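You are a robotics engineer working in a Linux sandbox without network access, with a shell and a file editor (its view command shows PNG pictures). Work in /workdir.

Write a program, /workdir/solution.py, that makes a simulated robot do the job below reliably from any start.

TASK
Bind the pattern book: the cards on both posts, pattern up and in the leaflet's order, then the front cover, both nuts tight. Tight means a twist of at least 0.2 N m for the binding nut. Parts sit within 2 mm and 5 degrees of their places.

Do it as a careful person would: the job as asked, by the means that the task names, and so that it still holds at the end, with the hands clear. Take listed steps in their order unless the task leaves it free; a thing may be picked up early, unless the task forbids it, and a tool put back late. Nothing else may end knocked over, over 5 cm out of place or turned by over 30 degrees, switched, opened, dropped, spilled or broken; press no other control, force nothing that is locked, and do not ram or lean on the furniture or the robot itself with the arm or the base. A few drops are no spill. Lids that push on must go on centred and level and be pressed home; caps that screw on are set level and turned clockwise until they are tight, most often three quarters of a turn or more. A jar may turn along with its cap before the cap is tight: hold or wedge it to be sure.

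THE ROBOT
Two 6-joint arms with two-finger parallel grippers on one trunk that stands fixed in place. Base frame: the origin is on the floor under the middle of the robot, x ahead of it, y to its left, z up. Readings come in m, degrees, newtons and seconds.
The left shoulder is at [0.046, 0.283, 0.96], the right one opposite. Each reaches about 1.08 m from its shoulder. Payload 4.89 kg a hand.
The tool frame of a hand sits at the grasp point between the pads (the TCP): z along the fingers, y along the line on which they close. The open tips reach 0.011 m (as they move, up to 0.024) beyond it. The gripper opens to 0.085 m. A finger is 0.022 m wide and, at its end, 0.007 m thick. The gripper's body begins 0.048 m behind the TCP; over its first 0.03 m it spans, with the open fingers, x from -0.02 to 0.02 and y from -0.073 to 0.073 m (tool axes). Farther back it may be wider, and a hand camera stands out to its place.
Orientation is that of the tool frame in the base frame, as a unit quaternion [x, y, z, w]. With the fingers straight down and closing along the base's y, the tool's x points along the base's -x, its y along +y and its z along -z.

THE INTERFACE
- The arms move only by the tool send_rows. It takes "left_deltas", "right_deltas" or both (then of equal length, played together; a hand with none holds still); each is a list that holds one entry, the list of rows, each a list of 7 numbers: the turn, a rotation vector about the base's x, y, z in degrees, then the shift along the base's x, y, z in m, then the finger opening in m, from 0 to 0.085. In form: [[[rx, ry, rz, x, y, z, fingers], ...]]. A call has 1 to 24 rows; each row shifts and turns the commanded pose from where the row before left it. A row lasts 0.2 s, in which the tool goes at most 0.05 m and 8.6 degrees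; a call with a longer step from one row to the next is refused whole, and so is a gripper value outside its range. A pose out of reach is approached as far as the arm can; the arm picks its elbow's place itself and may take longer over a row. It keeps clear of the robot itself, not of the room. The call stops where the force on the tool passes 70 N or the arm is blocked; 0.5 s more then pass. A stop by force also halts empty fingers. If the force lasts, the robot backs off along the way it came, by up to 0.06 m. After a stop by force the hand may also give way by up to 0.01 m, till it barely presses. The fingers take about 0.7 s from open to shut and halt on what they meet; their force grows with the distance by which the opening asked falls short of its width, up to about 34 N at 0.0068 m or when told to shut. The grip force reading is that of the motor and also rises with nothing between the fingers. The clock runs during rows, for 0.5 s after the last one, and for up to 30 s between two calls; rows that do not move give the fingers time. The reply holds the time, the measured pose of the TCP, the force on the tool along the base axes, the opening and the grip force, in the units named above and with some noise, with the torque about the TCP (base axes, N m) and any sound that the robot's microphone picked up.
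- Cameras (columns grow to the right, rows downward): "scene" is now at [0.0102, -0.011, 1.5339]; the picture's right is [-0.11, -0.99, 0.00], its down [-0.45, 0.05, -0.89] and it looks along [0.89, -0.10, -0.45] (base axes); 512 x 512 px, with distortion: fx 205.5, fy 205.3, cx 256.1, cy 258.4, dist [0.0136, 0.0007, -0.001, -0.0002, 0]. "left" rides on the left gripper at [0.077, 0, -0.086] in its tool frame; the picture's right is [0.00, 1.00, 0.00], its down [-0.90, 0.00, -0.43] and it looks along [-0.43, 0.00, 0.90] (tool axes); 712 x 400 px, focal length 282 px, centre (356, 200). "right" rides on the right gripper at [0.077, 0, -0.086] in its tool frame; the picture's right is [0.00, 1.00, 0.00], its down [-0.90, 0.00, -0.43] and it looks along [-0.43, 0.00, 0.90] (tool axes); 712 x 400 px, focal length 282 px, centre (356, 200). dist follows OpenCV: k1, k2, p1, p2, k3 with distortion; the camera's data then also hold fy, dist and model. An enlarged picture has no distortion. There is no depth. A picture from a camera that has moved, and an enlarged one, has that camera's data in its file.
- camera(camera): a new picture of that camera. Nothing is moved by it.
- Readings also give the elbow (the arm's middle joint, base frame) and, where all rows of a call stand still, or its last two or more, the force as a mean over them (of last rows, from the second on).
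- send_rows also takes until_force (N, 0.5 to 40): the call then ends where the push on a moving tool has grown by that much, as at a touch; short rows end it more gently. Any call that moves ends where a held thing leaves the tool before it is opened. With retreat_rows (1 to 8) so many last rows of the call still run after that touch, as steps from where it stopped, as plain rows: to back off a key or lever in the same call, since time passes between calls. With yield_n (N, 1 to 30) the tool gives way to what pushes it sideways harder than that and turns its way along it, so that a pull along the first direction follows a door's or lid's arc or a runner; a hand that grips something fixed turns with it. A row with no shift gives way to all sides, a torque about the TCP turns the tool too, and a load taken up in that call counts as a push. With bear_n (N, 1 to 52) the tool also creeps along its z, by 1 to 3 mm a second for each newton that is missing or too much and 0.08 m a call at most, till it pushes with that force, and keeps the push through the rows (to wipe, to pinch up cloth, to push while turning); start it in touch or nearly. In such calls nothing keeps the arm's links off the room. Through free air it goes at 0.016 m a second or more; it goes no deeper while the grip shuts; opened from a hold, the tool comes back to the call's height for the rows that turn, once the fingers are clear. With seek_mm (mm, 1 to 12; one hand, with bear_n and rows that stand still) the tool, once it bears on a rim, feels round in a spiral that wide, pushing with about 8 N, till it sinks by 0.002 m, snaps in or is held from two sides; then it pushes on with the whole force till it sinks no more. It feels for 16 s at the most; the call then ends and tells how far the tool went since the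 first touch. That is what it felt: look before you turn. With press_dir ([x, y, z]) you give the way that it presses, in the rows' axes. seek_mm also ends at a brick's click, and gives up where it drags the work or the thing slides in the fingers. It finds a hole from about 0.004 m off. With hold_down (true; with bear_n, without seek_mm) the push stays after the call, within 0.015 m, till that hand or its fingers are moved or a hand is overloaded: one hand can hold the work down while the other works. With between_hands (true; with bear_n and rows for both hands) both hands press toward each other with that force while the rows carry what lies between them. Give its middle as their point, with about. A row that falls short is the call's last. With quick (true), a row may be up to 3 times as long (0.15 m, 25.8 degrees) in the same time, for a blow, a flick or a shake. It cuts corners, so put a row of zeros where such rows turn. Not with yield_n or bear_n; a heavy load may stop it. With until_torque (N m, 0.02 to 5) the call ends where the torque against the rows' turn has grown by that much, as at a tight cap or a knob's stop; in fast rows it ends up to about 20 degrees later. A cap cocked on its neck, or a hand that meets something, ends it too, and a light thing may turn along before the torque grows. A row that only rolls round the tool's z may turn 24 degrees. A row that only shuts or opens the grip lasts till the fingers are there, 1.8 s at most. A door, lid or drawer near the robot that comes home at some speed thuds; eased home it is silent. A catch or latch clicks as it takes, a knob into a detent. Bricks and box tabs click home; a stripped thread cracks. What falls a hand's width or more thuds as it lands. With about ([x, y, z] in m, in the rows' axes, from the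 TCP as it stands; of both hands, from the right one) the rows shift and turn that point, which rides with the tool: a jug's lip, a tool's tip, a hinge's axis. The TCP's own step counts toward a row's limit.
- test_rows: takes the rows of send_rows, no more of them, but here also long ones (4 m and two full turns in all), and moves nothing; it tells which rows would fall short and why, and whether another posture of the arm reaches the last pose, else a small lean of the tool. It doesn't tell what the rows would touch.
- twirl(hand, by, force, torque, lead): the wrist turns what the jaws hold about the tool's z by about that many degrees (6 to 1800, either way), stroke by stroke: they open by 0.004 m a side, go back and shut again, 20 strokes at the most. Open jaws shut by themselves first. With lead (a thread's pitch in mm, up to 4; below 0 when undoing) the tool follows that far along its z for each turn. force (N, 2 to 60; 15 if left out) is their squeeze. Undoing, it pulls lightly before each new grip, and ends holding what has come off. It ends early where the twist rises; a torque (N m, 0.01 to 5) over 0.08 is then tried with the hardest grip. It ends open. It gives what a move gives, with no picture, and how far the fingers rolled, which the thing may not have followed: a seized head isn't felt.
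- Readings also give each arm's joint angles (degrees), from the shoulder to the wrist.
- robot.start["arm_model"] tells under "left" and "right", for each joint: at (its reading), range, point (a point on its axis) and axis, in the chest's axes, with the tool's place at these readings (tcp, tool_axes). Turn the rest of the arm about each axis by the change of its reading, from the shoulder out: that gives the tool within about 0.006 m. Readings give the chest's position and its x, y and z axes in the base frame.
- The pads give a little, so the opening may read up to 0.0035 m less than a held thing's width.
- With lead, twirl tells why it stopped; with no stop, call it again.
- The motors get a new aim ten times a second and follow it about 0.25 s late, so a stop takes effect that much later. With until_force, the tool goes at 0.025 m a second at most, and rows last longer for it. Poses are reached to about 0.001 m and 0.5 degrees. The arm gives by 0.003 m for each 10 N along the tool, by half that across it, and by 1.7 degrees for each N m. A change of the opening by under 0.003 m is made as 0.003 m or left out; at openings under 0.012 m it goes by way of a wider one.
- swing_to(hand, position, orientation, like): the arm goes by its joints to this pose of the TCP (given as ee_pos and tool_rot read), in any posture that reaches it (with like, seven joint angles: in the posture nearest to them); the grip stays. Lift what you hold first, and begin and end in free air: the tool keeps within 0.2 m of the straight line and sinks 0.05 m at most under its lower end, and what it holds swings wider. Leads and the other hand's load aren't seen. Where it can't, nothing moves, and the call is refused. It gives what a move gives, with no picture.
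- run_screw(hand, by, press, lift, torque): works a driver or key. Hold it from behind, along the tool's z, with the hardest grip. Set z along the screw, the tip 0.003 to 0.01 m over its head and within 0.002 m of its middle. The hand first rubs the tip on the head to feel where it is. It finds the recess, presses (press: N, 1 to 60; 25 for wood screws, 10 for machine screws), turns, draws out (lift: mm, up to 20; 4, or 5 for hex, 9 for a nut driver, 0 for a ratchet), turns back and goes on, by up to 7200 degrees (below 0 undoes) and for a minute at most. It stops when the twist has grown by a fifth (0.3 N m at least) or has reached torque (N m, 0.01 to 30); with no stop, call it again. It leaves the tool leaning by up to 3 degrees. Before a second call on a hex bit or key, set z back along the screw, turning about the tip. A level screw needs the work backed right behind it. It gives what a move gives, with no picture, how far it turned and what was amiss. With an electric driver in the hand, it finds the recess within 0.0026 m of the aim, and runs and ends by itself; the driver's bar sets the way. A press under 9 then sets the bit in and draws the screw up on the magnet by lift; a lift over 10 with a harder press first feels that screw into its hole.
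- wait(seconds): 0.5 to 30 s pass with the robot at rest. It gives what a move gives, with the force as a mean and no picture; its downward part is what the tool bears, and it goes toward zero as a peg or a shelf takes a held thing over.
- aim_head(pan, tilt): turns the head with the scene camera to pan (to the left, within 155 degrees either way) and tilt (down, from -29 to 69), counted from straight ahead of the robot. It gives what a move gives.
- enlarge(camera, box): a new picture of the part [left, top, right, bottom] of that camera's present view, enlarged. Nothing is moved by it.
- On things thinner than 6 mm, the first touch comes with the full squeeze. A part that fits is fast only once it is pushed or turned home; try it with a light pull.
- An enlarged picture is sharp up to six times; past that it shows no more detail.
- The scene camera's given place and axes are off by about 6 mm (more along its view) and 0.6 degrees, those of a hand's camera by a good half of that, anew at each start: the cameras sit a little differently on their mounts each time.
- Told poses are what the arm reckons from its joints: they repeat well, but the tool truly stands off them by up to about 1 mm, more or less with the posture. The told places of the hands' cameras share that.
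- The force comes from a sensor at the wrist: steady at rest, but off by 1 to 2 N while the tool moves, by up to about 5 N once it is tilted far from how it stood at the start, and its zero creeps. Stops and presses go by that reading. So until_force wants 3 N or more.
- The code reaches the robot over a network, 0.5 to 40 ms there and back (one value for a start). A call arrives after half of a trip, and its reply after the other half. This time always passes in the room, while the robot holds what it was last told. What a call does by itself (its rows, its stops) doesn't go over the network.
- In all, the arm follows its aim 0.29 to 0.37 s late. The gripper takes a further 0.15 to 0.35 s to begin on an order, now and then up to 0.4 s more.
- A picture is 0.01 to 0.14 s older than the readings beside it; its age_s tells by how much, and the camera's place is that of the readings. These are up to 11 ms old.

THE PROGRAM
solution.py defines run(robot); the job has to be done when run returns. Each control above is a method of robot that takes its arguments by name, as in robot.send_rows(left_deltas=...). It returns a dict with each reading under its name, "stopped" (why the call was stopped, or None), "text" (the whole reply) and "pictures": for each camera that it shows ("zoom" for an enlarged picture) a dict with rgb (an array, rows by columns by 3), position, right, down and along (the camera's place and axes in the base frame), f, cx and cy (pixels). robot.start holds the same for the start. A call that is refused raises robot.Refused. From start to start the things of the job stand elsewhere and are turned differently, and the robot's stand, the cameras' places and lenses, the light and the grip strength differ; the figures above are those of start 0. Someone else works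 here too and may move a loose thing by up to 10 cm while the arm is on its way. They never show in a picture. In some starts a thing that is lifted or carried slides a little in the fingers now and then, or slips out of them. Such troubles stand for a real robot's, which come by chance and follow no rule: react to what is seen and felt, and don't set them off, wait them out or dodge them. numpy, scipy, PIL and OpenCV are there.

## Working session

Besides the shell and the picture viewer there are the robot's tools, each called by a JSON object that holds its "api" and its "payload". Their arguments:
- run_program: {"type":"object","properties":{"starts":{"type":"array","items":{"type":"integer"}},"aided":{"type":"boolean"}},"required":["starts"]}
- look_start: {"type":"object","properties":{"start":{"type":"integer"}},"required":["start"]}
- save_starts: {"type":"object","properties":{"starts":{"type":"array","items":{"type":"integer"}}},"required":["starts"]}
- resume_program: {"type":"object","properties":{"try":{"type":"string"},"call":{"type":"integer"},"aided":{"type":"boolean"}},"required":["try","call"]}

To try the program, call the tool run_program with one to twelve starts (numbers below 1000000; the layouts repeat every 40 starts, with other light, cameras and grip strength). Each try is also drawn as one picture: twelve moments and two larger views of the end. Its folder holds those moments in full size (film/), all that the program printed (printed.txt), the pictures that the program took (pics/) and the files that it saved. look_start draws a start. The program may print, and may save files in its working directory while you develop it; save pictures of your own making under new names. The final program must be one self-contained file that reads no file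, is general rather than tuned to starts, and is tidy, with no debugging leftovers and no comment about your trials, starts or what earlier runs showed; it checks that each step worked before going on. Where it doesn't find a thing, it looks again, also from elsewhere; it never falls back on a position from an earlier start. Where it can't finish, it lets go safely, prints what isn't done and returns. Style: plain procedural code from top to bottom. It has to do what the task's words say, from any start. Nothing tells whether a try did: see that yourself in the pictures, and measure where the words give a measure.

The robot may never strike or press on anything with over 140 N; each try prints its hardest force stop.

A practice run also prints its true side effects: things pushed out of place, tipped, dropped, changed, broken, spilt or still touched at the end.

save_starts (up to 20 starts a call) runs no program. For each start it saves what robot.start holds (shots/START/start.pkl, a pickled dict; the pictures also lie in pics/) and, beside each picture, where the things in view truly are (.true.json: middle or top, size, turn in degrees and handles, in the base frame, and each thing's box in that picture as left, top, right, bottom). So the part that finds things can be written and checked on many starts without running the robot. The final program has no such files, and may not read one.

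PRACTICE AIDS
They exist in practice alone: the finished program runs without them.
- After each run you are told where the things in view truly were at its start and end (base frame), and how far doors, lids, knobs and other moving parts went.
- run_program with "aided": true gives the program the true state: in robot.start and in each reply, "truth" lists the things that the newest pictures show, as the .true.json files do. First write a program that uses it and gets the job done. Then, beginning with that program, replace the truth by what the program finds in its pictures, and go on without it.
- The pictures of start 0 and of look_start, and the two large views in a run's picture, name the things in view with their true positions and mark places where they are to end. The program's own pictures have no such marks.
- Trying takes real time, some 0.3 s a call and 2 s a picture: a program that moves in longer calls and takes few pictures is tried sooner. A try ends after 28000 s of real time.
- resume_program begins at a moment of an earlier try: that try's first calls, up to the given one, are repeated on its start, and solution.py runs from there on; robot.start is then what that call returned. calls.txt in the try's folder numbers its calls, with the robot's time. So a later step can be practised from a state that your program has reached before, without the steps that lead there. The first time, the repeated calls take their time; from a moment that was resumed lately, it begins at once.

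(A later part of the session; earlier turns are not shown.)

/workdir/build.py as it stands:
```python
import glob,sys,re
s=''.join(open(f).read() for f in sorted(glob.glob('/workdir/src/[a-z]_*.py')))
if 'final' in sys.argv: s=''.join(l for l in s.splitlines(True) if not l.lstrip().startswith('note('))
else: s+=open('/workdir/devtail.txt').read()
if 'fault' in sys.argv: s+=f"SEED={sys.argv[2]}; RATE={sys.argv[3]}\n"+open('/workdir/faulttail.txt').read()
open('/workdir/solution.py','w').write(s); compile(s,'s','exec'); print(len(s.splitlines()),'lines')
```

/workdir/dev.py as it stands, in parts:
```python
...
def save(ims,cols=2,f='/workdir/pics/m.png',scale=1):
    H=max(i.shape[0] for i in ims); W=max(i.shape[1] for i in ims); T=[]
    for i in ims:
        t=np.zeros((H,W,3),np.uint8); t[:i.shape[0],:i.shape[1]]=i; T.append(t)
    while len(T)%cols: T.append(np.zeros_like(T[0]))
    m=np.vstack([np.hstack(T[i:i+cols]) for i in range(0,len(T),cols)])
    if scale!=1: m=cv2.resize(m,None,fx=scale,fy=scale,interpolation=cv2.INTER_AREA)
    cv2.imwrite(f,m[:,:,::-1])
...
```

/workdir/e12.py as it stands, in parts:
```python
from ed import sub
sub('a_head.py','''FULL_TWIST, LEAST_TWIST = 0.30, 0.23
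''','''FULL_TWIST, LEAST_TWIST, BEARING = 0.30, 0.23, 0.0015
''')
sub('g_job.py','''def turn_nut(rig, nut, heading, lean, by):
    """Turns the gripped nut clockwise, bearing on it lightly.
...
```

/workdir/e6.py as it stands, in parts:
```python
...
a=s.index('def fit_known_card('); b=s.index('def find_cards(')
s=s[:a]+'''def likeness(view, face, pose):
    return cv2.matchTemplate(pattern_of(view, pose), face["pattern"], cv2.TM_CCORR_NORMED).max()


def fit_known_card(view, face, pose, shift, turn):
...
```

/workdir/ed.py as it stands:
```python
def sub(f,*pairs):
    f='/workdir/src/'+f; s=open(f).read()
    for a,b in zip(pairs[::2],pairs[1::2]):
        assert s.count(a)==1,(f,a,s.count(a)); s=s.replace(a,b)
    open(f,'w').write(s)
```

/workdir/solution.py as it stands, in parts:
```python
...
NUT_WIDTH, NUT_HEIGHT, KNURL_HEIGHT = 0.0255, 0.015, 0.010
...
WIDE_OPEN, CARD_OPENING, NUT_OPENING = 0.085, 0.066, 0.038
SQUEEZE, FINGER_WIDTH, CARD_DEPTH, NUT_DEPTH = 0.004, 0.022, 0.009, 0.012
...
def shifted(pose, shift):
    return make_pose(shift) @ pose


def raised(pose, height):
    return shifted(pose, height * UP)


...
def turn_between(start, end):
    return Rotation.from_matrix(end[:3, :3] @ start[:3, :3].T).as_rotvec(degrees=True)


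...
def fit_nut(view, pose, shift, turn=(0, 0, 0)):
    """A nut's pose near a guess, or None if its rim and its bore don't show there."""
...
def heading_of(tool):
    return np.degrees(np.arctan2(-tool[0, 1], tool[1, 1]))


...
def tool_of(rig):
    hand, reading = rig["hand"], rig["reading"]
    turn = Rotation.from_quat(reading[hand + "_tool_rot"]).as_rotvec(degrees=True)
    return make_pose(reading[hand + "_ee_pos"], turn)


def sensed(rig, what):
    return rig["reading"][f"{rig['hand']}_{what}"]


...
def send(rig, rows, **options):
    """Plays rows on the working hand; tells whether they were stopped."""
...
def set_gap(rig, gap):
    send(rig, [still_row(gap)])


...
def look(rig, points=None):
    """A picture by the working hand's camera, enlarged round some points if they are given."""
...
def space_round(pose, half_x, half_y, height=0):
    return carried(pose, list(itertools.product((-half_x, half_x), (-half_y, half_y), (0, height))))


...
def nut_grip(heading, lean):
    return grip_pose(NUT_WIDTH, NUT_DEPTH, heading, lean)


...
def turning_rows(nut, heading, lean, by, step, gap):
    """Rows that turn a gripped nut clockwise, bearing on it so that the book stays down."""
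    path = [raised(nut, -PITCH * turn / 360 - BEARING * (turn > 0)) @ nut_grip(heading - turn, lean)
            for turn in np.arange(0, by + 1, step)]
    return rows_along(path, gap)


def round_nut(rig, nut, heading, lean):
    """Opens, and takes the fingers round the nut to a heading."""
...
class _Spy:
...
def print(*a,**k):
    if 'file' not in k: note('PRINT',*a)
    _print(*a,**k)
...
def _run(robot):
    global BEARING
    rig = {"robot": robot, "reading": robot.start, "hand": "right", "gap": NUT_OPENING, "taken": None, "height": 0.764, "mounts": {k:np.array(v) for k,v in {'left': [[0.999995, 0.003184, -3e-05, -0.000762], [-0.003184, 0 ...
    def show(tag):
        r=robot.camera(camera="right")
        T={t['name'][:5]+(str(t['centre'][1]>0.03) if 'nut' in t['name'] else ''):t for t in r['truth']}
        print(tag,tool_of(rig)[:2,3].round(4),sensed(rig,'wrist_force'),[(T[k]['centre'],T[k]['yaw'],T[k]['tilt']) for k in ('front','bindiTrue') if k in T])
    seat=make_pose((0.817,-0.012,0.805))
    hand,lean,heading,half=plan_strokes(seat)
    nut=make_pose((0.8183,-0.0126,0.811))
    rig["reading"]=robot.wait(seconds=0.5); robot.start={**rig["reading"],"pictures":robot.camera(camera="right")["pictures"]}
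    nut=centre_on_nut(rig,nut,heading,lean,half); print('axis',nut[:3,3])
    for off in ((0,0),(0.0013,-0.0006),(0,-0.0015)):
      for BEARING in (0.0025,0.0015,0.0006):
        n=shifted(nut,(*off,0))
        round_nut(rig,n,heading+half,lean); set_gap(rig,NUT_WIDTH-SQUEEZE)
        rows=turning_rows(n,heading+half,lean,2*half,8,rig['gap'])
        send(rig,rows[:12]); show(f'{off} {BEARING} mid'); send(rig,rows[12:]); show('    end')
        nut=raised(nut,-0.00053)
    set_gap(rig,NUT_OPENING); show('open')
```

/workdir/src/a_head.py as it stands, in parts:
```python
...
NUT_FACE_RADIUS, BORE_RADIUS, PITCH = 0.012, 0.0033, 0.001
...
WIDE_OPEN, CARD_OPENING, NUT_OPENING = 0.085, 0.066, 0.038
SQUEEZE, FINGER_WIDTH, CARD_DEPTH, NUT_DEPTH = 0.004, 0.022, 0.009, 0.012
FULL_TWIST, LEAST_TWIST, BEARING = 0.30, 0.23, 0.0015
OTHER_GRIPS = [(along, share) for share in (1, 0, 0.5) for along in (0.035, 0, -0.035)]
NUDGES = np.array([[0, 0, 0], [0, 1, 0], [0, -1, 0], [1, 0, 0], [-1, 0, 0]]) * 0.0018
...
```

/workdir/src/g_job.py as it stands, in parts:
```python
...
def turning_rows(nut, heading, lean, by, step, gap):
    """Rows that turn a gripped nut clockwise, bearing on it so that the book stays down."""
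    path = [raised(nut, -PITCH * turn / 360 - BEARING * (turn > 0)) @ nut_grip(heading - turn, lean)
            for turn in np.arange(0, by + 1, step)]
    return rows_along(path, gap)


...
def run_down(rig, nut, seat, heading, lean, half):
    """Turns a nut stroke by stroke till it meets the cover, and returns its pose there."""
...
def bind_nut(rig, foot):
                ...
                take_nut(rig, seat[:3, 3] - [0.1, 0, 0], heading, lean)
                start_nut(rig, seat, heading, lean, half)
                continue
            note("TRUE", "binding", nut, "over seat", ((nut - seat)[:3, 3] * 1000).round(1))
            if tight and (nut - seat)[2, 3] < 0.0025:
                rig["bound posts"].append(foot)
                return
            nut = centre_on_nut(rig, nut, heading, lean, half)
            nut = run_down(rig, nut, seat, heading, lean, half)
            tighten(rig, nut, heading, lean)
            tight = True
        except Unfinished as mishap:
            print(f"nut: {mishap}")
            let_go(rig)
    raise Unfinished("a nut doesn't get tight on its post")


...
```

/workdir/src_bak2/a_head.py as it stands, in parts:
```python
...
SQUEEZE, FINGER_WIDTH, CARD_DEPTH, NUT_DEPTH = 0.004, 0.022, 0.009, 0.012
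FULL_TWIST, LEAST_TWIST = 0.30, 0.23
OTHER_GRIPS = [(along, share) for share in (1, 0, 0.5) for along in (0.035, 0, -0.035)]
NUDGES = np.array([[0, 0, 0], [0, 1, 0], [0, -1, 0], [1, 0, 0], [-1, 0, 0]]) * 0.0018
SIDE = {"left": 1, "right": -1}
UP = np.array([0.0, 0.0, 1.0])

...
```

{"api": "resume_program", "payload": {"try": "021_start126", "call": 324, "aided": true}}

```text
start 126: the program ran to its end; ended at 704 s after 90 calls; force stops 0; side effects: none; picture: runs/026_start126/film.png
truly, at the start (base frame, m): black pattern card middle [0.731, -0.135, 0.762], turned -90.0 degrees; purple pattern card middle [0.831, 0.355, 0.762], turned -90.0 degrees; blue pattern card middle [0.831, -0.295, 0.762], turned -90.0 degrees; green pattern card middle [0.731, 0.195, 0.762], turned -90.0 degrees; yellow pattern card middle [0.831, -0.135, 0.762], turned -90.0 degrees; orange pattern card middle [0.731, 0.355, 0.762], turned -90.0 degrees; red pattern card middle [0.831, 0.195, 0.762], turned -90.0 degrees; front cover middle [0.731, -0.295, 0.763], turned -90.0 degrees; binding nut middle [0.698, 0.047, 0.76], turned 17.0 degrees; binding nut middle [0.703, -0.03, 0.76], turned -105.0 degrees; kit board middle [0.781, 0.03, 0.752], turned -90.0 degrees; back cover middle [0.801, 0.03, 0.783], turned -90.0 degrees
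truly, at the end (base frame, m): black pattern card middle [0.801, 0.029, 0.768], turned -90.0 degrees; purple pattern card middle [0.802, 0.029, 0.771], turned -90.0 degrees; blue pattern card middle [0.802, 0.029, 0.774], turned -90.0 degrees; green pattern card middle [0.801, 0.029, 0.777], turned -90.0 degrees; yellow pattern card middle [0.802, 0.029, 0.78], turned -90.0 degrees; orange pattern card middle [0.801, 0.029, 0.783], turned -90.0 degrees; red pattern card middle [0.801, 0.029, 0.786], turned -90.0 degrees; front cover middle [0.801, 0.028, 0.79], turned -90.0 degrees; binding nut middle [0.818, -0.014, 0.799], turned -5.0 degrees; binding nut middle [0.818, 0.07, 0.8], turned -129.0 degrees; back cover middle [0.802, 0.029, 0.785], turned -90.0 degrees; kit board middle [0.781, 0.03, 0.752], turned -90.0 degrees; leaflet middle [1.121, 0.023, 0.873], turned -81.0 degrees
axis [ 0.8187 -0.0131  0.811 ]
(0, 0) 0.0025 mid [ 0.818  -0.0128] [-3.9, 1.0, 4.2] [([0.802, 0.029, 0.788], -90.0, 1), ([0.818, 0.071, 0.797], -129.0, 1)]
    end [ 0.8182 -0.0121] [-3.7, 1.4, 3.2] [([0.802, 0.029, 0.788], -90.0, 1), ([0.818, 0.071, 0.797], -129.0, 1)]
(0, 0) 0.0015 mid [ 0.8182 -0.0127] [-3.3, -0.8, 2.3] [([0.802, 0.029, 0.788], -90.0, 2), ([0.819, 0.072, 0.797], -129.0, 2)]
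    end [ 0.8187 -0.0119] [-0.9, 2.2, 1.8] [([0.802, 0.029, 0.788], -90.0, 1), ([0.818, 0.071, 0.797], -129.0, 1)]
(0, 0) 0.0006 mid [ 0.8179 -0.0128] [-3.9, -0.1, 0.3] [([0.802, 0.029, 0.788], -90.0, 1), ([0.818, 0.071, 0.797], -129.0, 1)]
    end [ 0.8181 -0.0124] [-2.5, 2.4, 0.3] [([0.802, 0.029, 0.789], -90.0, 1), ([0.818, 0.071, 0.798], -129.0, 1)]
(0.0013, -0.0006) 0.0025 mid [ 0.8194 -0.0129] [-3.4, -0.1, 3.4] [([0.803, 0.029, 0.79], -90.0, 4), ([0.82, 0.072, 0.798], -129.0, 4)]
    end [ 0.8189 -0.0118] [-2.7, 2.7, 1.1] [([0.802, 0.029, 0.79], -90.0, 3), ([0.819, 0.071, 0.8], -129.0, 3)]
(0.0013, -0.0006) 0.0015 mid [ 0.8186 -0.0129] [-5.4, -0.5, 2.5] [([0.803, 0.03, 0.789], -90.0, 3), ([0.82, 0.072, 0.798], -129.0, 3)]
    end [ 0.8186 -0.0121] [-4.1, 1.8, 2.7] [([0.802, 0.028, 0.79], -90.0, 3), ([0.819, 0.07, 0.8], -129.0, 3)]
(0.0013, -0.0006) 0.0006 mid [ 0.8189 -0.0134] [-4.4, 0.0, 2.2] [([0.804, 0.03, 0.79], -90.0, 5), ([0.821, 0.072, 0.798], -129.0, 5)]
    end [ 0.8189 -0.0123] [-2.3, 4.1, 0.7] [([0.803, 0.028, 0.793], -91.0, 4), ([0.82, 0.069, 0.803], -129.0, 4)]
(0, -0.0015) 0.0025 mid [ 0.8171 -0.0141] [-4.2, 1.3, 3.1] [([0.802, 0.029, 0.79], -90.0, 2), ([0.819, 0.07, 0.801], -129.0, 2)]
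    end [ 0.8174 -0.0126] [-1.7, 6.6, 1.1] [([0.802, 0.028, 0.79], -90.0, 2), ([0.818, 0.07, 0.801], -129.0, 2)]
(0, -0.0015) 0.0015 mid [ 0.8168 -0.0146] [-5.8, 1.0, 2.8] [([0.802, 0.028, 0.79], -90.0, 2), ([0.818, 0.07, 0.8], -129.0, 2)]
    end [ 0.8176 -0.0126] [-4.6, 5.4, 2.5] [([0.802, 0.028, 0.79], -90.0, 2), ([0.818, 0.07, 0.801], -129.0, 2)]
(0, -0.0015) 0.0006 mid [ 0.8175 -0.0142] [-4.8, 1.2, 0.7] [([0.802, 0.029, 0.79], -91.0, 2), ([0.819, 0.07, 0.801], -129.0, 2)]
    end [ 0.8175 -0.0132] [-1.8, 4.3, -0.1] [([0.802, 0.028, 0.791], -90.0, 3), ([0.818, 0.07, 0.802], -129.0, 3)]
open [ 0.8173 -0.0126] [0.3, 0.2, -0.1] [([0.801, 0.028, 0.79], -90.0, 2), ([0.818, 0.07, 0.8], -129.0, 2)]
time 704.1
```

```bash
cd /workdir && head -12 runs/026_start126/log.txt | cut -c1-190
```

```text
   7  567.6    nut [ 0.8184 -0.013   0.811 ] 0.0 0.84 1.0
  10  571.8    nut [ 0.8189 -0.0133  0.811 ] 0.0 0.92 1.0
  10  571.8 centred [ 0.4-0.5j -0.2-0.3j]
  10  571.8 PRINT axis [ 0.8187 -0.0131  0.811 ]
  15  578.5 PRINT (0, 0) 0.0025 mid [ 0.818  -0.0128] [-3.9, 1.0, 4.2] [([0.802, 0.029, 0.788], -90.0, 1), ([0.818, 0.071, 0.797], -129.0, 1)]
  17  581.8 PRINT     end [ 0.8182 -0.0121] [-3.7, 1.4, 3.2] [([0.802, 0.029, 0.788], -90.0, 1), ([0.818, 0.071, 0.797], -129.0, 1)]
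  25  594.4 PRINT (0, 0) 0.0015 mid [ 0.8182 -0.0127] [-3.3, -0.8, 2.3] [([0.802, 0.029, 0.788], -90.0, 2), ([0.819, 0.072, 0.797], -129.0, 2)]
  27  598.2 PRINT     end [ 0.8187 -0.0119] [-0.9, 2.2, 1.8] [([0.802, 0.029, 0.788], -90.0, 1), ([0.818, 0.071, 0.797], -129.0, 1)]
  32  607.2 PRINT (0, 0) 0.0006 mid [ 0.8179 -0.0128] [-3.9, -0.1, 0.3] [([0.802, 0.029, 0.788], -90.0, 1), ([0.818, 0.071, 0.797], -129.0, 1)]
  34  610.4 PRINT     end [ 0.8181 -0.0124] [-2.5, 2.4, 0.3] [([0.802, 0.029, 0.789], -90.0, 1), ([0.818, 0.071, 0.798], -129.0, 1)]
  39  619.8 PRINT (0.0013, -0.0006) 0.0025 mid [ 0.8194 -0.0129] [-3.4, -0.1, 3.4] [([0.803, 0.029, 0.79], -90.0, 4), ([0.82, 0.072, 0.798], -129.0, 4)]
  41  623.0 PRINT     end [ 0.8189 -0.0118] [-2.7, 2.7, 1.1] [([0.802, 0.029, 0.79], -90.0, 3), ([0.819, 0.071, 0.8], -129.0, 3)]
```

```bash
cd /workdir && python3 - <<'E'
s=open('/workdir/solution.py').read()
i=s.index("    for off in ((0,0)")
s=s[:i]+'''    def eye():
        seen=fit_nut(look(rig, space_round(nut, 0.02, 0.02)), nut, (0.002, 0.002, 0))
        return None if seen is None else ((seen-nut)[:2,3]*1000).round(1)
    F=lambda:np.array(sensed(rig,'wrist_force'))
    off=lambda:((tool_of(rig)-nut)[:2,3]*1000).round(1)
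    print('heading',heading,half,lean)
    for turn in (96,48,0,-48,-96,0,96):
        round_nut(rig,nut,heading+turn,lean); f0=F(); a=(off(),eye(),turn_between(nut@nut_grip(heading+turn,lean),tool_of(rig)).round(2))
        set_gap(rig,NUT_WIDTH-SQUEEZE); rig['reading']=robot.wait(seconds=0.5)
        print(turn,'open: tool',a[0],'nut',a[1],'rot',a[2],'F0',f0,'| shut: tool',off(),'nut',eye(),'dF',(F()-f0).round(1),sensed(rig,'moment'),sensed(rig,'finger_gap'))
    rows=turning_rows(nut,heading+half,lean,2*half,8,rig['gap'])
    for k in range(0,24,4):
        send(rig,rows[k:k+4]); print('turn',round(heading_of(tool_of(rig))-heading),'tool',off(),'nut',eye(),F(),sensed(rig,'moment'),turn_between(nut@nut_grip(heading_of(tool_of(rig)),lean),tool_of(rig)).round(2))
    set_gap(rig,NUT_OPENING); print('open',off(),eye(),F())
'''
open('/workdir/solution.py','w').write(s)
E
```

```text
(no output)
```

{"api": "resume_program", "payload": {"try": "021_start126", "call": 324, "aided": true}}

```text
start 126: the program ran to its end; ended at 630 s after 69 calls; force stops 0; side effects: none; picture: runs/027_start126/film.png
truly, at the start (base frame, m): black pattern card middle [0.731, -0.135, 0.762], turned -90.0 degrees; purple pattern card middle [0.831, 0.355, 0.762], turned -90.0 degrees; blue pattern card middle [0.831, -0.295, 0.762], turned -90.0 degrees; green pattern card middle [0.731, 0.195, 0.762], turned -90.0 degrees; yellow pattern card middle [0.831, -0.135, 0.762], turned -90.0 degrees; orange pattern card middle [0.731, 0.355, 0.762], turned -90.0 degrees; red pattern card middle [0.831, 0.195, 0.762], turned -90.0 degrees; front cover middle [0.731, -0.295, 0.763], turned -90.0 degrees; binding nut middle [0.698, 0.047, 0.76], turned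 17.0 degrees; binding nut middle [0.703, -0.03, 0.76], turned -105.0 degrees; kit board middle [0.781, 0.03, 0.752], turned -90.0 degrees; back cover middle [0.801, 0.03, 0.783], turned -90.0 degrees
truly, at the end (base frame, m): black pattern card middle [0.801, 0.029, 0.766], turned -90.0 degrees; purple pattern card middle [0.802, 0.03, 0.769], turned -90.0 degrees; blue pattern card middle [0.801, 0.03, 0.772], turned -90.0 degrees; green pattern card middle [0.801, 0.03, 0.775], turned -90.0 degrees; yellow pattern card middle [0.802, 0.029, 0.778], turned -90.0 degrees; orange pattern card middle [0.801, 0.029, 0.781], turned -90.0 degrees; red pattern card middle [0.801, 0.029, 0.784], turned -90.0 degrees; front cover middle [0.801, 0.029, 0.788], turned -90.0 degrees; binding nut middle [0.817, -0.013, 0.802], turned 90.0 degrees; binding nut middle [0.818, 0.071, 0.797], turned -129.0 degrees; back cover middle [0.801, 0.029, 0.783], turned -90.0 degrees; kit board middle [0.781, 0.03, 0.752], turned -90.0 degrees; leaflet middle [1.121, 0.023, 0.873], turned -81.0 degrees
axis [ 0.8187 -0.0133  0.811 ]
heading 28.32331848812633 96 0
96 open: tool [0.1 0.4] nut [ 0.1 -0.2] rot [ 0.2  -0.11 -0.02] F0 [-0.5 -0.2 -0.1] | shut: tool [-0.2  0.2] nut [0.6 0. ] dF [-0.4  0.1  0.1] [0.0, -0.09, 0.0] 0.0261
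48 open: tool [ 0.2 -0. ] nut [-0.1  0.1] rot [0.02 0.16 0.03] F0 [-0.5 -0.2 -0.2] | shut: tool [-0.2  0.1] nut [0.8 0.1] dF [-0.6  0.2 -0.3] [-0.02, -0.12, -0.01] 0.0261
0 open: tool [-0.5  0.2] nut [-0.5 -0. ] rot [ 0.11  0.03 -0.08] F0 [-0.4  0.3  0.2] | shut: tool [-0.9  0.7] nut [-0.2 -0. ] dF [ 0.1  2.9 -0.5] [0.0, -0.06, -0.02] 0.0252
-48 open: tool [ 0. -0.] nut [-0.2  0.1] rot [ 0.    0.   -0.02] F0 [-0.3  0.  -0.1] | shut: tool [0.  0.2] nut [-0.6  0. ] dF [0.3 2.7 0.2] [0.02, -0.1, -0.01] 0.0261
-96 open: tool [0.1 0.1] nut [-0.1  0.3] rot [ 0.1  -0.06  0.26] F0 [-0.1 -0.1 -0.3] | shut: tool [-0.1 -0.2] nut [0.5 0.5] dF [-0.8  0.1  0.1] [-0.02, -0.08, 0.0] 0.0252
0 open: tool [0.1 0.2] nut [-0.3 -0.1] rot [-0.33 -0.08 -0.2 ] F0 [-0.2 -0.2  0.1] | shut: tool [-0.1  0.9] nut [-0.1 -0.1] dF [-1.7  2.2  0.1] [0.04, 0.06, -0.02] 0.0252
96 open: tool [ 0.4 -0. ] nut [ 0.3 -0.2] rot [-0.26  0.01  0.14] F0 [-0.5  0.  -0.2] | shut: tool [0.2 0.5] nut [0.4 0.5] dF [-0.1  0.1  0.2] [-0.02, -0.08, 0.0] 0.0261
turn 64 tool [-0.3  0.4] nut [0.8 0.5] [-4.1 -0.7  3.9] [-0.07, 0.11, 0.02] [-0.25  0.4   0.  ]
turn 32 tool [-1.   0.5] nut [0.4 0.4] [-4.4 -0.7  4.3] [-0.02, 0.15, 0.03] [-0.13  0.45  0.  ]
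turn 0 tool [-0.5  1. ] nut [1.2 0.7] [-3.5  1.5  3.3] [0.02, 0.09, 0.04] [0.19 0.64 0.  ]
turn -32 tool [0.1 1.4] nut None [-2.4  1.6  1.8] [-0.02, -0.03, 0.03] [0.24 0.45 0.  ]
turn -64 tool [-0.2  1.5] nut None [-2.9  2.1  1.6] [-0.08, 0.01, -0.02] [ 0.11  0.33 -0.  ]
turn -96 tool [-0.5  2.1] nut [1.  0.2] [-2.7  3.9  2.3] [-0.04, 0.04, 0.03] [ 0.13  0.19 -0.  ]
open [-0.6  2.2] [-0.4  0.6] [-0.6 -0.1  0.3]
time 629.8
```

```bash
cd /workdir && python3 - <<'E'
s=open('/workdir/solution.py').read()
i=s.index("    def eye():")
s=s[:i]+'''    global NUT_DEPTH
    BEARING=0.002; NUT_DEPTH=0.011
    for off in ((-0.0007,0.0007),(-0.001,0.001),(-0.002,0.0025),(-0.002,0),(0,0.0025),(-0.001,0.001),(0,0),(0,0)):
        n=shifted(nut,(*off,0))
        round_nut(rig,n,heading+half,lean); set_gap(rig,NUT_WIDTH-SQUEEZE)
        rows=turning_rows(n,heading+half,lean,2*half,8,rig['gap'])
        send(rig,rows[:12]); show(f'{off} mid'); send(rig,rows[12:]); show(f'    end {sensed(rig,"moment")[2]}')
        nut=raised(nut,-0.00053)
    set_gap(rig,NUT_OPENING); show('open')
'''
s=s.replace("    global BEARING\n","    global BEARING, NUT_DEPTH\n").replace("    global NUT_DEPTH\n","")
open('/workdir/solution.py','w').write(s)
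E
```

```text
(no output)
```

{"api": "resume_program", "payload": {"try": "021_start126", "call": 324, "aided": true}}

```text
start 126: the program ran to its end; ended at 682 s after 79 calls; force stops 0; side effects: none; picture: runs/028_start126/film.png
truly, at the start (base frame, m): black pattern card middle [0.731, -0.135, 0.762], turned -90.0 degrees; purple pattern card middle [0.831, 0.355, 0.762], turned -90.0 degrees; blue pattern card middle [0.831, -0.295, 0.762], turned -90.0 degrees; green pattern card middle [0.731, 0.195, 0.762], turned -90.0 degrees; yellow pattern card middle [0.831, -0.135, 0.762], turned -90.0 degrees; orange pattern card middle [0.731, 0.355, 0.762], turned -90.0 degrees; red pattern card middle [0.831, 0.195, 0.762], turned -90.0 degrees; front cover middle [0.731, -0.295, 0.763], turned -90.0 degrees; binding nut middle [0.698, 0.047, 0.76], turned 17.0 degrees; binding nut middle [0.703, -0.03, 0.76], turned -105.0 degrees; kit board middle [0.781, 0.03, 0.752], turned -90.0 degrees; back cover middle [0.801, 0.03, 0.783], turned -90.0 degrees
truly, at the end (base frame, m): black pattern card middle [0.801, 0.029, 0.766], turned -90.0 degrees; purple pattern card middle [0.802, 0.029, 0.769], turned -90.0 degrees; blue pattern card middle [0.802, 0.029, 0.772], turned -90.0 degrees; green pattern card middle [0.801, 0.029, 0.775], turned -90.0 degrees; yellow pattern card middle [0.802, 0.029, 0.778], turned -90.0 degrees; orange pattern card middle [0.801, 0.029, 0.781], turned -90.0 degrees; red pattern card middle [0.801, 0.029, 0.784], turned -90.0 degrees; front cover middle [0.801, 0.029, 0.788], turned -90.0 degrees; binding nut middle [0.818, -0.013, 0.799], turned -175.0 degrees; binding nut middle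 [0.818, 0.071, 0.797], turned -129.0 degrees; back cover middle [0.802, 0.029, 0.783], turned -90.0 degrees; kit board middle [0.781, 0.03, 0.752], turned -90.0 degrees; leaflet middle [1.121, 0.023, 0.873], turned -81.0 degrees
axis [ 0.8187 -0.0132  0.811 ]
(-0.0007, 0.0007) mid [ 0.8179 -0.0125] [-3.1, -0.4, 2.1] [([0.802, 0.029, 0.788], -90.0, 0), ([0.818, 0.071, 0.797], -129.0, 0)]
    end 0.03 [ 0.8178 -0.0122] [-0.6, -0.1, 2.5] [([0.801, 0.029, 0.788], -90.0, 0), ([0.818, 0.071, 0.797], -129.0, 0)]
(-0.001, 0.001) mid [ 0.818  -0.0124] [-1.2, -0.5, 3.6] [([0.801, 0.029, 0.788], -90.0, 0), ([0.818, 0.071, 0.797], -129.0, 0)]
    end 0.02 [ 0.818  -0.0125] [-1.1, -0.2, 2.3] [([0.801, 0.029, 0.788], -90.0, 0), ([0.818, 0.072, 0.797], -129.0, 0)]
(-0.002, 0.0025) mid [ 0.8182 -0.0112] [2.2, -0.4, 3.2] [([0.801, 0.029, 0.788], -91.0, 0), ([0.817, 0.072, 0.797], -129.0, 0)]
    end 0.03 [ 0.8175 -0.0125] [-0.1, -4.6, 2.2] [([0.8, 0.031, 0.788], -90.0, 0), ([0.816, 0.073, 0.797], -129.0, 0)]
(-0.002, 0) mid [ 0.8159 -0.0123] [-2.3, 1.3, 4.5] [([0.801, 0.03, 0.788], -90.0, 0), ([0.817, 0.073, 0.797], -129.0, 0)]
    end 0.03 [ 0.8168 -0.011 ] [1.7, 4.4, 3.2] [([0.801, 0.029, 0.788], -90.0, 0), ([0.818, 0.071, 0.797], -129.0, 0)]
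(0, 0.0025) mid [ 0.8184 -0.0116] [-0.8, -0.1, 3.3] [([0.801, 0.03, 0.788], -90.0, 0), ([0.818, 0.072, 0.797], -129.0, 0)]
    end 0.03 [ 0.8183 -0.0123] [-1.4, -2.1, 2.1] [([0.801, 0.03, 0.788], -90.0, 0), ([0.818, 0.072, 0.797], -129.0, 0)]
(-0.001, 0.001) mid [ 0.8175 -0.0121] [-3.4, -0.2, 3.9] [([0.802, 0.03, 0.788], -90.0, 0), ([0.818, 0.072, 0.797], -129.0, 0)]
    end 0.03 [ 0.8173 -0.0115] [-0.4, 1.7, 4.0] [([0.801, 0.03, 0.788], -90.0, 0), ([0.818, 0.072, 0.797], -129.0, 0)]
(0, 0) mid [ 0.8175 -0.0126] [-4.0, -0.5, 3.9] [([0.802, 0.03, 0.788], -90.0, 1), ([0.818, 0.072, 0.797], -129.0, 1)]
    end 0.04 [ 0.8182 -0.0115] [-2.2, 4.2, 1.2] [([0.802, 0.029, 0.788], -90.0, 1), ([0.818, 0.071, 0.797], -129.0, 1)]
(0, 0) mid [ 0.8179 -0.0128] [-3.9, 1.5, 4.9] [([0.802, 0.029, 0.788], -90.0, 1), ([0.818, 0.071, 0.797], -129.0, 1)]
    end 0.03 [ 0.8182 -0.0118] [-3.4, 1.6, 2.0] [([0.802, 0.029, 0.788], -90.0, 1), ([0.818, 0.071, 0.797], -129.0, 1)]
open [ 0.8183 -0.0132] [0.1, 0.2, 0.2] [([0.801, 0.029, 0.788], -90.0, 0), ([0.818, 0.071, 0.797], -129.0, 0)]
time 681.9
```

```bash
cd /workdir && cat > e13.py <<'E'
from ed import sub
sub('a_head.py','''FULL_TWIST, LEAST_TWIST, BEARING = 0.30, 0.23, 0.0015
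''','''FULL_TWIST, LEAST_TWIST = 0.30, 0.23
# A nut is turned with the hand aimed a little below it and toward the book's middle:
# pushed the other way, the light book would tip out of its jig.
AIM_DOWN, AIM_INWARD = 0.002, 0.0011
''','NUT_DEPTH = 0.004, 0.022, 0.009, 0.012','NUT_DEPTH = 0.004, 0.022, 0.009, 0.011')
sub('g_job.py','''    """Rows that turn a gripped nut clockwise, bearing on it so that the book stays down."""
    path = [raised(nut, -PITCH * turn / 360 - BEARING * (turn > 0)) @ nut_grip(heading - turn, lean)
            for turn in np.arange(0, by + 1, step)]
''','''    """Rows that turn a gripped nut clockwise, bearing on it and following its thread."""
    path = [raised(nut, -PITCH * turn / 360 - AIM_DOWN * (turn > 0))
            @ nut_grip(heading - turn, lean) for turn in np.arange(0, by + 1, step)]
''','''            nut = run_down(rig, nut, seat, heading, lean, half)
''','''            nut = shifted(nut, rig["book"][:3, :3] @ -np.sign(foot) * AIM_INWARD)
            nut = run_down(rig, nut, seat, heading, lean, half)
''')
E
python3 e13.py; python3 build.py; cat > pc.py <<'E'
import sys,glob,os
def pics(run):
    calls=[l.split() for l in open(run+'/calls.txt')]
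    pc=[(int(c[0]),float(c[1])) for c in calls if c[-1] in('enlarge','camera')]
    P=[p for p in sorted(glob.glob(run+'/pics/*.png'),key=lambda p:int(os.path.basename(p).split('_')[0])) if not os.path.basename(p).startswith('000')]
    return list(zip(pc,P))
if __name__=='__main__':
    print(' '.join(f"{n}:{t:.0f}:{os.path.basename(p)[:5]}" for (n,t),p in pics(sys.argv[1])))
E
python3 pc.py runs/021_start129; python3 pc.py runs/021_start137
```

```text
1410 lines
4:5:005_z 7:10:009_l 9:14:011_l 11:15:014_l 13:17:016_l 15:20:018_l 18:30:022_r 20:34:025_r 22:36:027_r 24:37:029_r 26:40:032_r 29:51:036_l 31:55:039_z 33:56:041_z 35:58:043_l 42:68:052_z 49:78:060_z 51:79:063_z 53:82:065_l 60:92:074_z 67:102:082_z 70:110:086_z 72:113:089_r 79:123:097_z 86:132:105_z 89:139:109_z 91:142:111_l 98:151:120_z 105:160:128_z 107:162:130_z 109:164:132_l 116:172:140_z 123:181:148_z 125:182:150_z 127:185:152_l 134:196:160_z 143:206:170_z 145:207:172_z 147:210:175_l 156:221:185_z 158:226:187_l 160:231:189_l 168:241:198_l 180:258:211_z 182:261:214_l 189:270:221_z 198:280:231_z 200:282:233_z 202:284:235_l 209:295:243_z 216:303:250_z 218:306:252_z 219:306:253_z 221:309:256_l 223:311:258_z 230:321:265_z 235:326:271_z 242:340:278_z 243:340:279_z 319:490:362_z 320:490:363_z 322:491:365_z 323:491:366_z 325:494:368_l 327:496:370_z 334:506:378_z 341:519:385_z 342:519:386_z 419:672:468_z 420:672:469_z
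4:5:004_z 7:10:008_l 9:14:011_l 11:15:013_l 13:17:015_l 15:20:018_l 18:32:022_r 20:35:025_r 22:37:027_r 24:39:029_r 26:42:032_r 28:50:035_r 30:53:037_z 33:62:041_z 35:64:044_l 42:74:052_z 49:84:061_z 51:86:063_z 53:89:066_l 62:101:077_z 64:105:080_l 66:111:082_l 68:116:085_l 70:121:087_l 72:126:090_l 74:130:092_l 76:134:095_l 78:139:097_l 80:144:100_l 93:165:115_z 95:170:117_l 102:180:125_z 109:190:133_z 112:197:137_z 114:200:139_r 121:210:147_z 129:220:156_z 132:228:159_z 134:230:162_l 141:240:169_z 149:251:178_z 152:259:182_z 154:262:184_r 161:272:191_z 168:280:199_z 171:287:202_z 173:290:205_l 180:300:212_z 187:308:220_z 189:310:222_z 191:312:224_l 198:321:231_z 205:330:239_z 208:337:242_z 210:340:245_r 217:351:252_z 228:363:264_z 231:371:267_z 232:371:268_z 234:373:270_l 236:376:272_z 243:385:280_z 252:401:290_z 253:401:291_z 333:566:377_z 334:566:378_z 336:568:380_z 337:568:381_z 339:570:383_l 341:572:385_z 348:582:393_z 355:596:400_z 356:596:401_z 435:756:484_z 436:756:485_z
```

```bash
cd /workdir && python3 -c "
from dev import *
a='runs/021_start129/pics/'; b='runs/021_start137/pics/'
save([cv2.imread(f)[:,:,::-1] for f in (a+'185_zoom.png',a+'189_left.png',a+'198_left.png',b+'077_zoom.png',b+'080_left.png',b+'100_left.png')],3,scale=0.7)"
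```

```text
(no output)
```

View /workdir/pics/m.png

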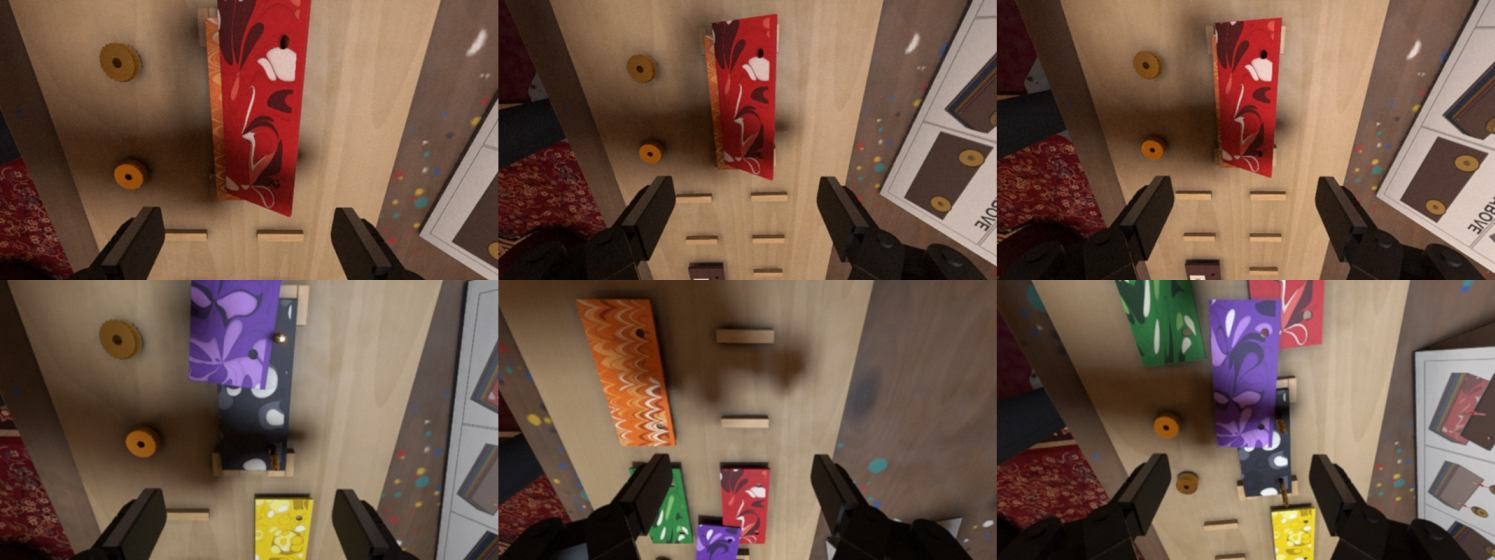

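{"api": "run_program", "payload": {"starts": [129,137,126], "aided": true}}

```text
start 129: the program ran to its end; ended at 724 s after 468 calls; force stops 0; side effects: none; picture: runs/029_start129/film.png
truly, at the start (base frame, m): black pattern card middle [0.731, 0.015, 0.762], turned -90.0 degrees; purple pattern card middle [0.831, 0.505, 0.762], turned -90.0 degrees; blue pattern card middle [0.831, -0.145, 0.762], turned -90.0 degrees; green pattern card middle [0.731, 0.345, 0.762], turned -90.0 degrees; yellow pattern card middle [0.831, 0.015, 0.762], turned -90.0 degrees; orange pattern card middle [0.731, 0.505, 0.762], turned -90.0 degrees; red pattern card middle [0.831, 0.345, 0.762], turned -90.0 degrees; front cover middle [0.731, -0.145, 0.763], turned -90.0 degrees; binding nut middle [0.706, 0.22, 0.76], turned -90.0 degrees; binding nut middle [0.694, 0.129, 0.76], turned 76.0 degrees; kit board middle [0.781, 0.18, 0.752], turned -90.0 degrees; back cover middle [0.801, 0.18, 0.783], turned -90.0 degrees
truly, at the end (base frame, m): black pattern card middle [0.801, 0.181, 0.766], turned -90.0 degrees; purple pattern card middle [0.8, 0.181, 0.769], turned -90.0 degrees; blue pattern card middle [0.801, 0.181, 0.772], turned -90.0 degrees; green pattern card middle [0.8, 0.181, 0.775], turned -90.0 degrees; yellow pattern card middle [0.801, 0.181, 0.778], turned -90.0 degrees; orange pattern card middle [0.8, 0.181, 0.781], turned -90.0 degrees; red pattern card middle [0.8, 0.181, 0.784], turned -90.0 degrees; front cover middle [0.8, 0.18, 0.788], turned -90.0 degrees; binding nut middle [0.817, 0.139, 0.797], turned -131.0 degrees; binding nut middle [0.817, 0.223, 0.797], turned 50.0 degrees
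nut: the left arm was stopped: stopped in row 4 (left hand): the held thing left the tool; the commanded pose is now the measured one
The book is bound: black, purple, blue, green, yellow, orange, red, front cover, both nuts tight.
time 723.5

start 137: the program ran to its end; ended at 724 s after 438 calls; force stops 0; side effects: none; picture: runs/029_start137/film.png
truly, at the start (base frame, m): black pattern card middle [0.731, -0.085, 0.762], turned -90.0 degrees; purple pattern card middle [0.831, 0.405, 0.762], turned -90.0 degrees; blue pattern card middle [0.831, -0.245, 0.762], turned -90.0 degrees; green pattern card middle [0.731, 0.245, 0.762], turned -90.0 degrees; yellow pattern card middle [0.831, -0.085, 0.762], turned -90.0 degrees; orange pattern card middle [0.731, 0.405, 0.762], turned -90.0 degrees; red pattern card middle [0.831, 0.245, 0.762], turned -90.0 degrees; front cover middle [0.731, -0.245, 0.763], turned -90.0 degrees; binding nut middle [0.706, 0.12, 0.76], turned -90.0 degrees; binding nut middle [0.706, 0.04, 0.76], turned -90.0 degrees; back cover middle [0.801, 0.08, 0.783], turned -90.0 degrees; kit board middle [0.781, 0.08, 0.752], turned -90.0 degrees
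truly, at the end (base frame, m): black pattern card middle [0.801, 0.081, 0.766], turned -91.0 degrees; purple pattern card middle [0.801, 0.08, 0.769], turned -91.0 degrees; blue pattern card middle [0.801, 0.08, 0.772], turned -90.0 degrees; green pattern card middle [0.801, 0.08, 0.775], turned -90.0 degrees; yellow pattern card middle [0.801, 0.08, 0.778], turned -90.0 degrees; orange pattern card middle [0.801, 0.08, 0.781], turned -91.0 degrees; red pattern card middle [0.8, 0.08, 0.784], turned -91.0 degrees; front cover middle [0.8, 0.08, 0.788], turned -91.0 degrees; binding nut middle [0.816, 0.038, 0.797], turned -120.0 degrees; binding nut middle [0.817, 0.122, 0.797], turned -123.0 degrees
The book is bound: black, purple, blue, green, yellow, orange, red, front cover, both nuts tight.
time 724.4

start 126: the program ran to its end; ended at 735 s after 413 calls; force stops 0; side effects: none; picture: runs/029_start126/film.png
truly, at the start (base frame, m): black pattern card middle [0.731, -0.135, 0.762], turned -90.0 degrees; purple pattern card middle [0.831, 0.355, 0.762], turned -90.0 degrees; blue pattern card middle [0.831, -0.295, 0.762], turned -90.0 degrees; green pattern card middle [0.731, 0.195, 0.762], turned -90.0 degrees; yellow pattern card middle [0.831, -0.135, 0.762], turned -90.0 degrees; orange pattern card middle [0.731, 0.355, 0.762], turned -90.0 degrees; red pattern card middle [0.831, 0.195, 0.762], turned -90.0 degrees; front cover middle [0.731, -0.295, 0.763], turned -90.0 degrees; binding nut middle [0.698, 0.047, 0.76], turned 17.0 degrees; binding nut middle [0.703, -0.03, 0.76], turned -105.0 degrees; kit board middle [0.781, 0.03, 0.752], turned -90.0 degrees; back cover middle [0.801, 0.03, 0.783], turned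 -90.0 degrees
truly, at the end (base frame, m): black pattern card middle [0.801, 0.03, 0.766], turned -91.0 degrees; purple pattern card middle [0.801, 0.03, 0.769], turned -91.0 degrees; blue pattern card middle [0.801, 0.031, 0.772], turned -90.0 degrees; green pattern card middle [0.801, 0.031, 0.775], turned -91.0 degrees; yellow pattern card middle [0.801, 0.03, 0.778], turned -90.0 degrees; orange pattern card middle [0.801, 0.03, 0.781], turned -90.0 degrees; red pattern card middle [0.8, 0.03, 0.784], turned -90.0 degrees; front cover middle [0.801, 0.03, 0.788], turned -90.0 degrees; binding nut middle [0.817, -0.012, 0.797], turned -14.0 degrees; binding nut middle [0.817, 0.072, 0.797], turned -131.0 degrees
The book is bound: black, purple, blue, green, yellow, orange, red, front cover, both nuts tight.
time 734.6
```

```bash
cd /workdir; for s in 129 137 126; do echo == $s; grep 'centred\|tight \|STOP\|SOUND\|PRINT\|found\|rails' runs/029_start$s/log.txt | cut -c1-150; done; grep '   tw' runs/029_start126/log.txt | cut -c1-70 | awk 'NR%3==0'
```

```text
== 129
 217  304.3 centred [ 0.4+0.1j -0.3+0.1j]
 304  465.6 tight [0.24 0.3  0.32 0.34] 20 33.7 [1.3, 2.4, 2.7]
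 321  483.4 STOP stopped in row 4 (left hand): the held thing left the tool; the commanded pose is now the measured one
 321  483.4 PRINT nut: the left arm was stopped: stopped in row 4 (left hand): the held thing left the tool; the commanded pose is now the measured on
 361  533.8 centred [ 0.2-0.j -0.2-0.j]
 462  715.5 tight [0.27 0.28 0.3  0.34] 18 34.0 [-0.6, -2.1, 3.6]
 468  723.5 PRINT The book is bound: black, purple, blue, green, yellow, orange, red, front cover, both nuts tight.
 468  723.5 PRINT time 723.5
== 137
 218  327.0 centred [-0. -0.1j -0.6+0.6j]
 311  500.2 tight [0.29 0.29 0.31 0.32] 27 33.7 [2.6, 4.3, 0.2]
 346  545.0 centred [0.1-0.7j 0. +0.5j]
 432  716.3 tight [0.25 0.28 0.33 0.35] 12 33.9 [1.8, -4.5, 2.2]
 438  724.4 PRINT The book is bound: black, purple, blue, green, yellow, orange, red, front cover, both nuts tight.
 438  724.4 PRINT time 724.4
== 126
 219  349.9 centred [-0.5+0.2j -0.1+0.1j]
 297  511.1 tight [0.26 0.29 0.31 0.34] 16 35.9 [2.3, 0.2, 2.6]
 339  574.2 centred [-0.1+0.1j  0.3+0.1j]
 407  725.4 tight [0.27 0.28 0.31 0.32] 14 36.0 [-0.8, -0.5, 4.1]
 413  734.6 PRINT The book is bound: black, purple, blue, green, yellow, orange, red, front cover, both nuts tight.
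 413  734.6 PRINT time 734.6
 284  499.0    tw 0.13 [2.0, 0.4, 3.0] 0.7924
 287  501.8    tw 0.15 [1.9, 0.3, 2.8] 0.7924
 290  504.5    tw 0.2 [2.2, 0.1, 3.2] 0.7923
 293  507.3    tw 0.26 [2.3, 0.5, 3.1] 0.7923
 296  510.2    tw 0.31 [3.0, -0.1, 3.3] 0.7923
 395  714.4    tw 0.14 [-1.2, -0.1, 4.1] 0.7935
 398  717.1    tw 0.15 [-1.0, 0.0, 3.8] 0.7934
 401  719.9    tw 0.22 [-0.9, 0.0, 3.5] 0.7931
 404  722.6    tw 0.27 [-1.2, -0.3, 3.7] 0.793
 407  725.4    tw 0.32 [-0.8, -0.5, 4.1] 0.7929
```

```bash
cd /workdir && ls && wc -l src/*.py && python3 build.py final && python3 lint.py | grep -v shadows; wc -l solution.py
```

```text
book.pkl
build.py
dev.py
devtail.txt
e1.py
e10.py
e11.py
e12.py
e13.py
e2.py
e3.py
e4.py
e5.py
e6.py
e7.py
e8.py
e9.py
ed.py
elb.txt
exp.py
exp_aided.py
faulttail.txt
final_v1.py
kin.py
lg.sh
lib0.py
lint.py
meas.py
mkbook.py
mnt.py
mont.py
pc.py
pics
r16.pkl
runs
shots
solution.py
src
src_bak1
src_bak2
start0
t1.py
t10.py
t11.py
t12.py
t13.py
t14.py
t15.py
t16.py
t17.py
t18.py
t19.py
t2.py
t3.py
t4.py
t5.py
t6.py
t7.py
t8.py
t9.py
  105 src/a_head.py
  119 src/b_views.py
  165 src/c_fit.py
  201 src/d_find.py
  195 src/e_move.py
  142 src/f_look.py
  446 src/g_job.py
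 1373 total
1345 lines
unused top ['run']
centre_on_nut unused {'error'}
triple blanks 0 []
1345 solution.py
```

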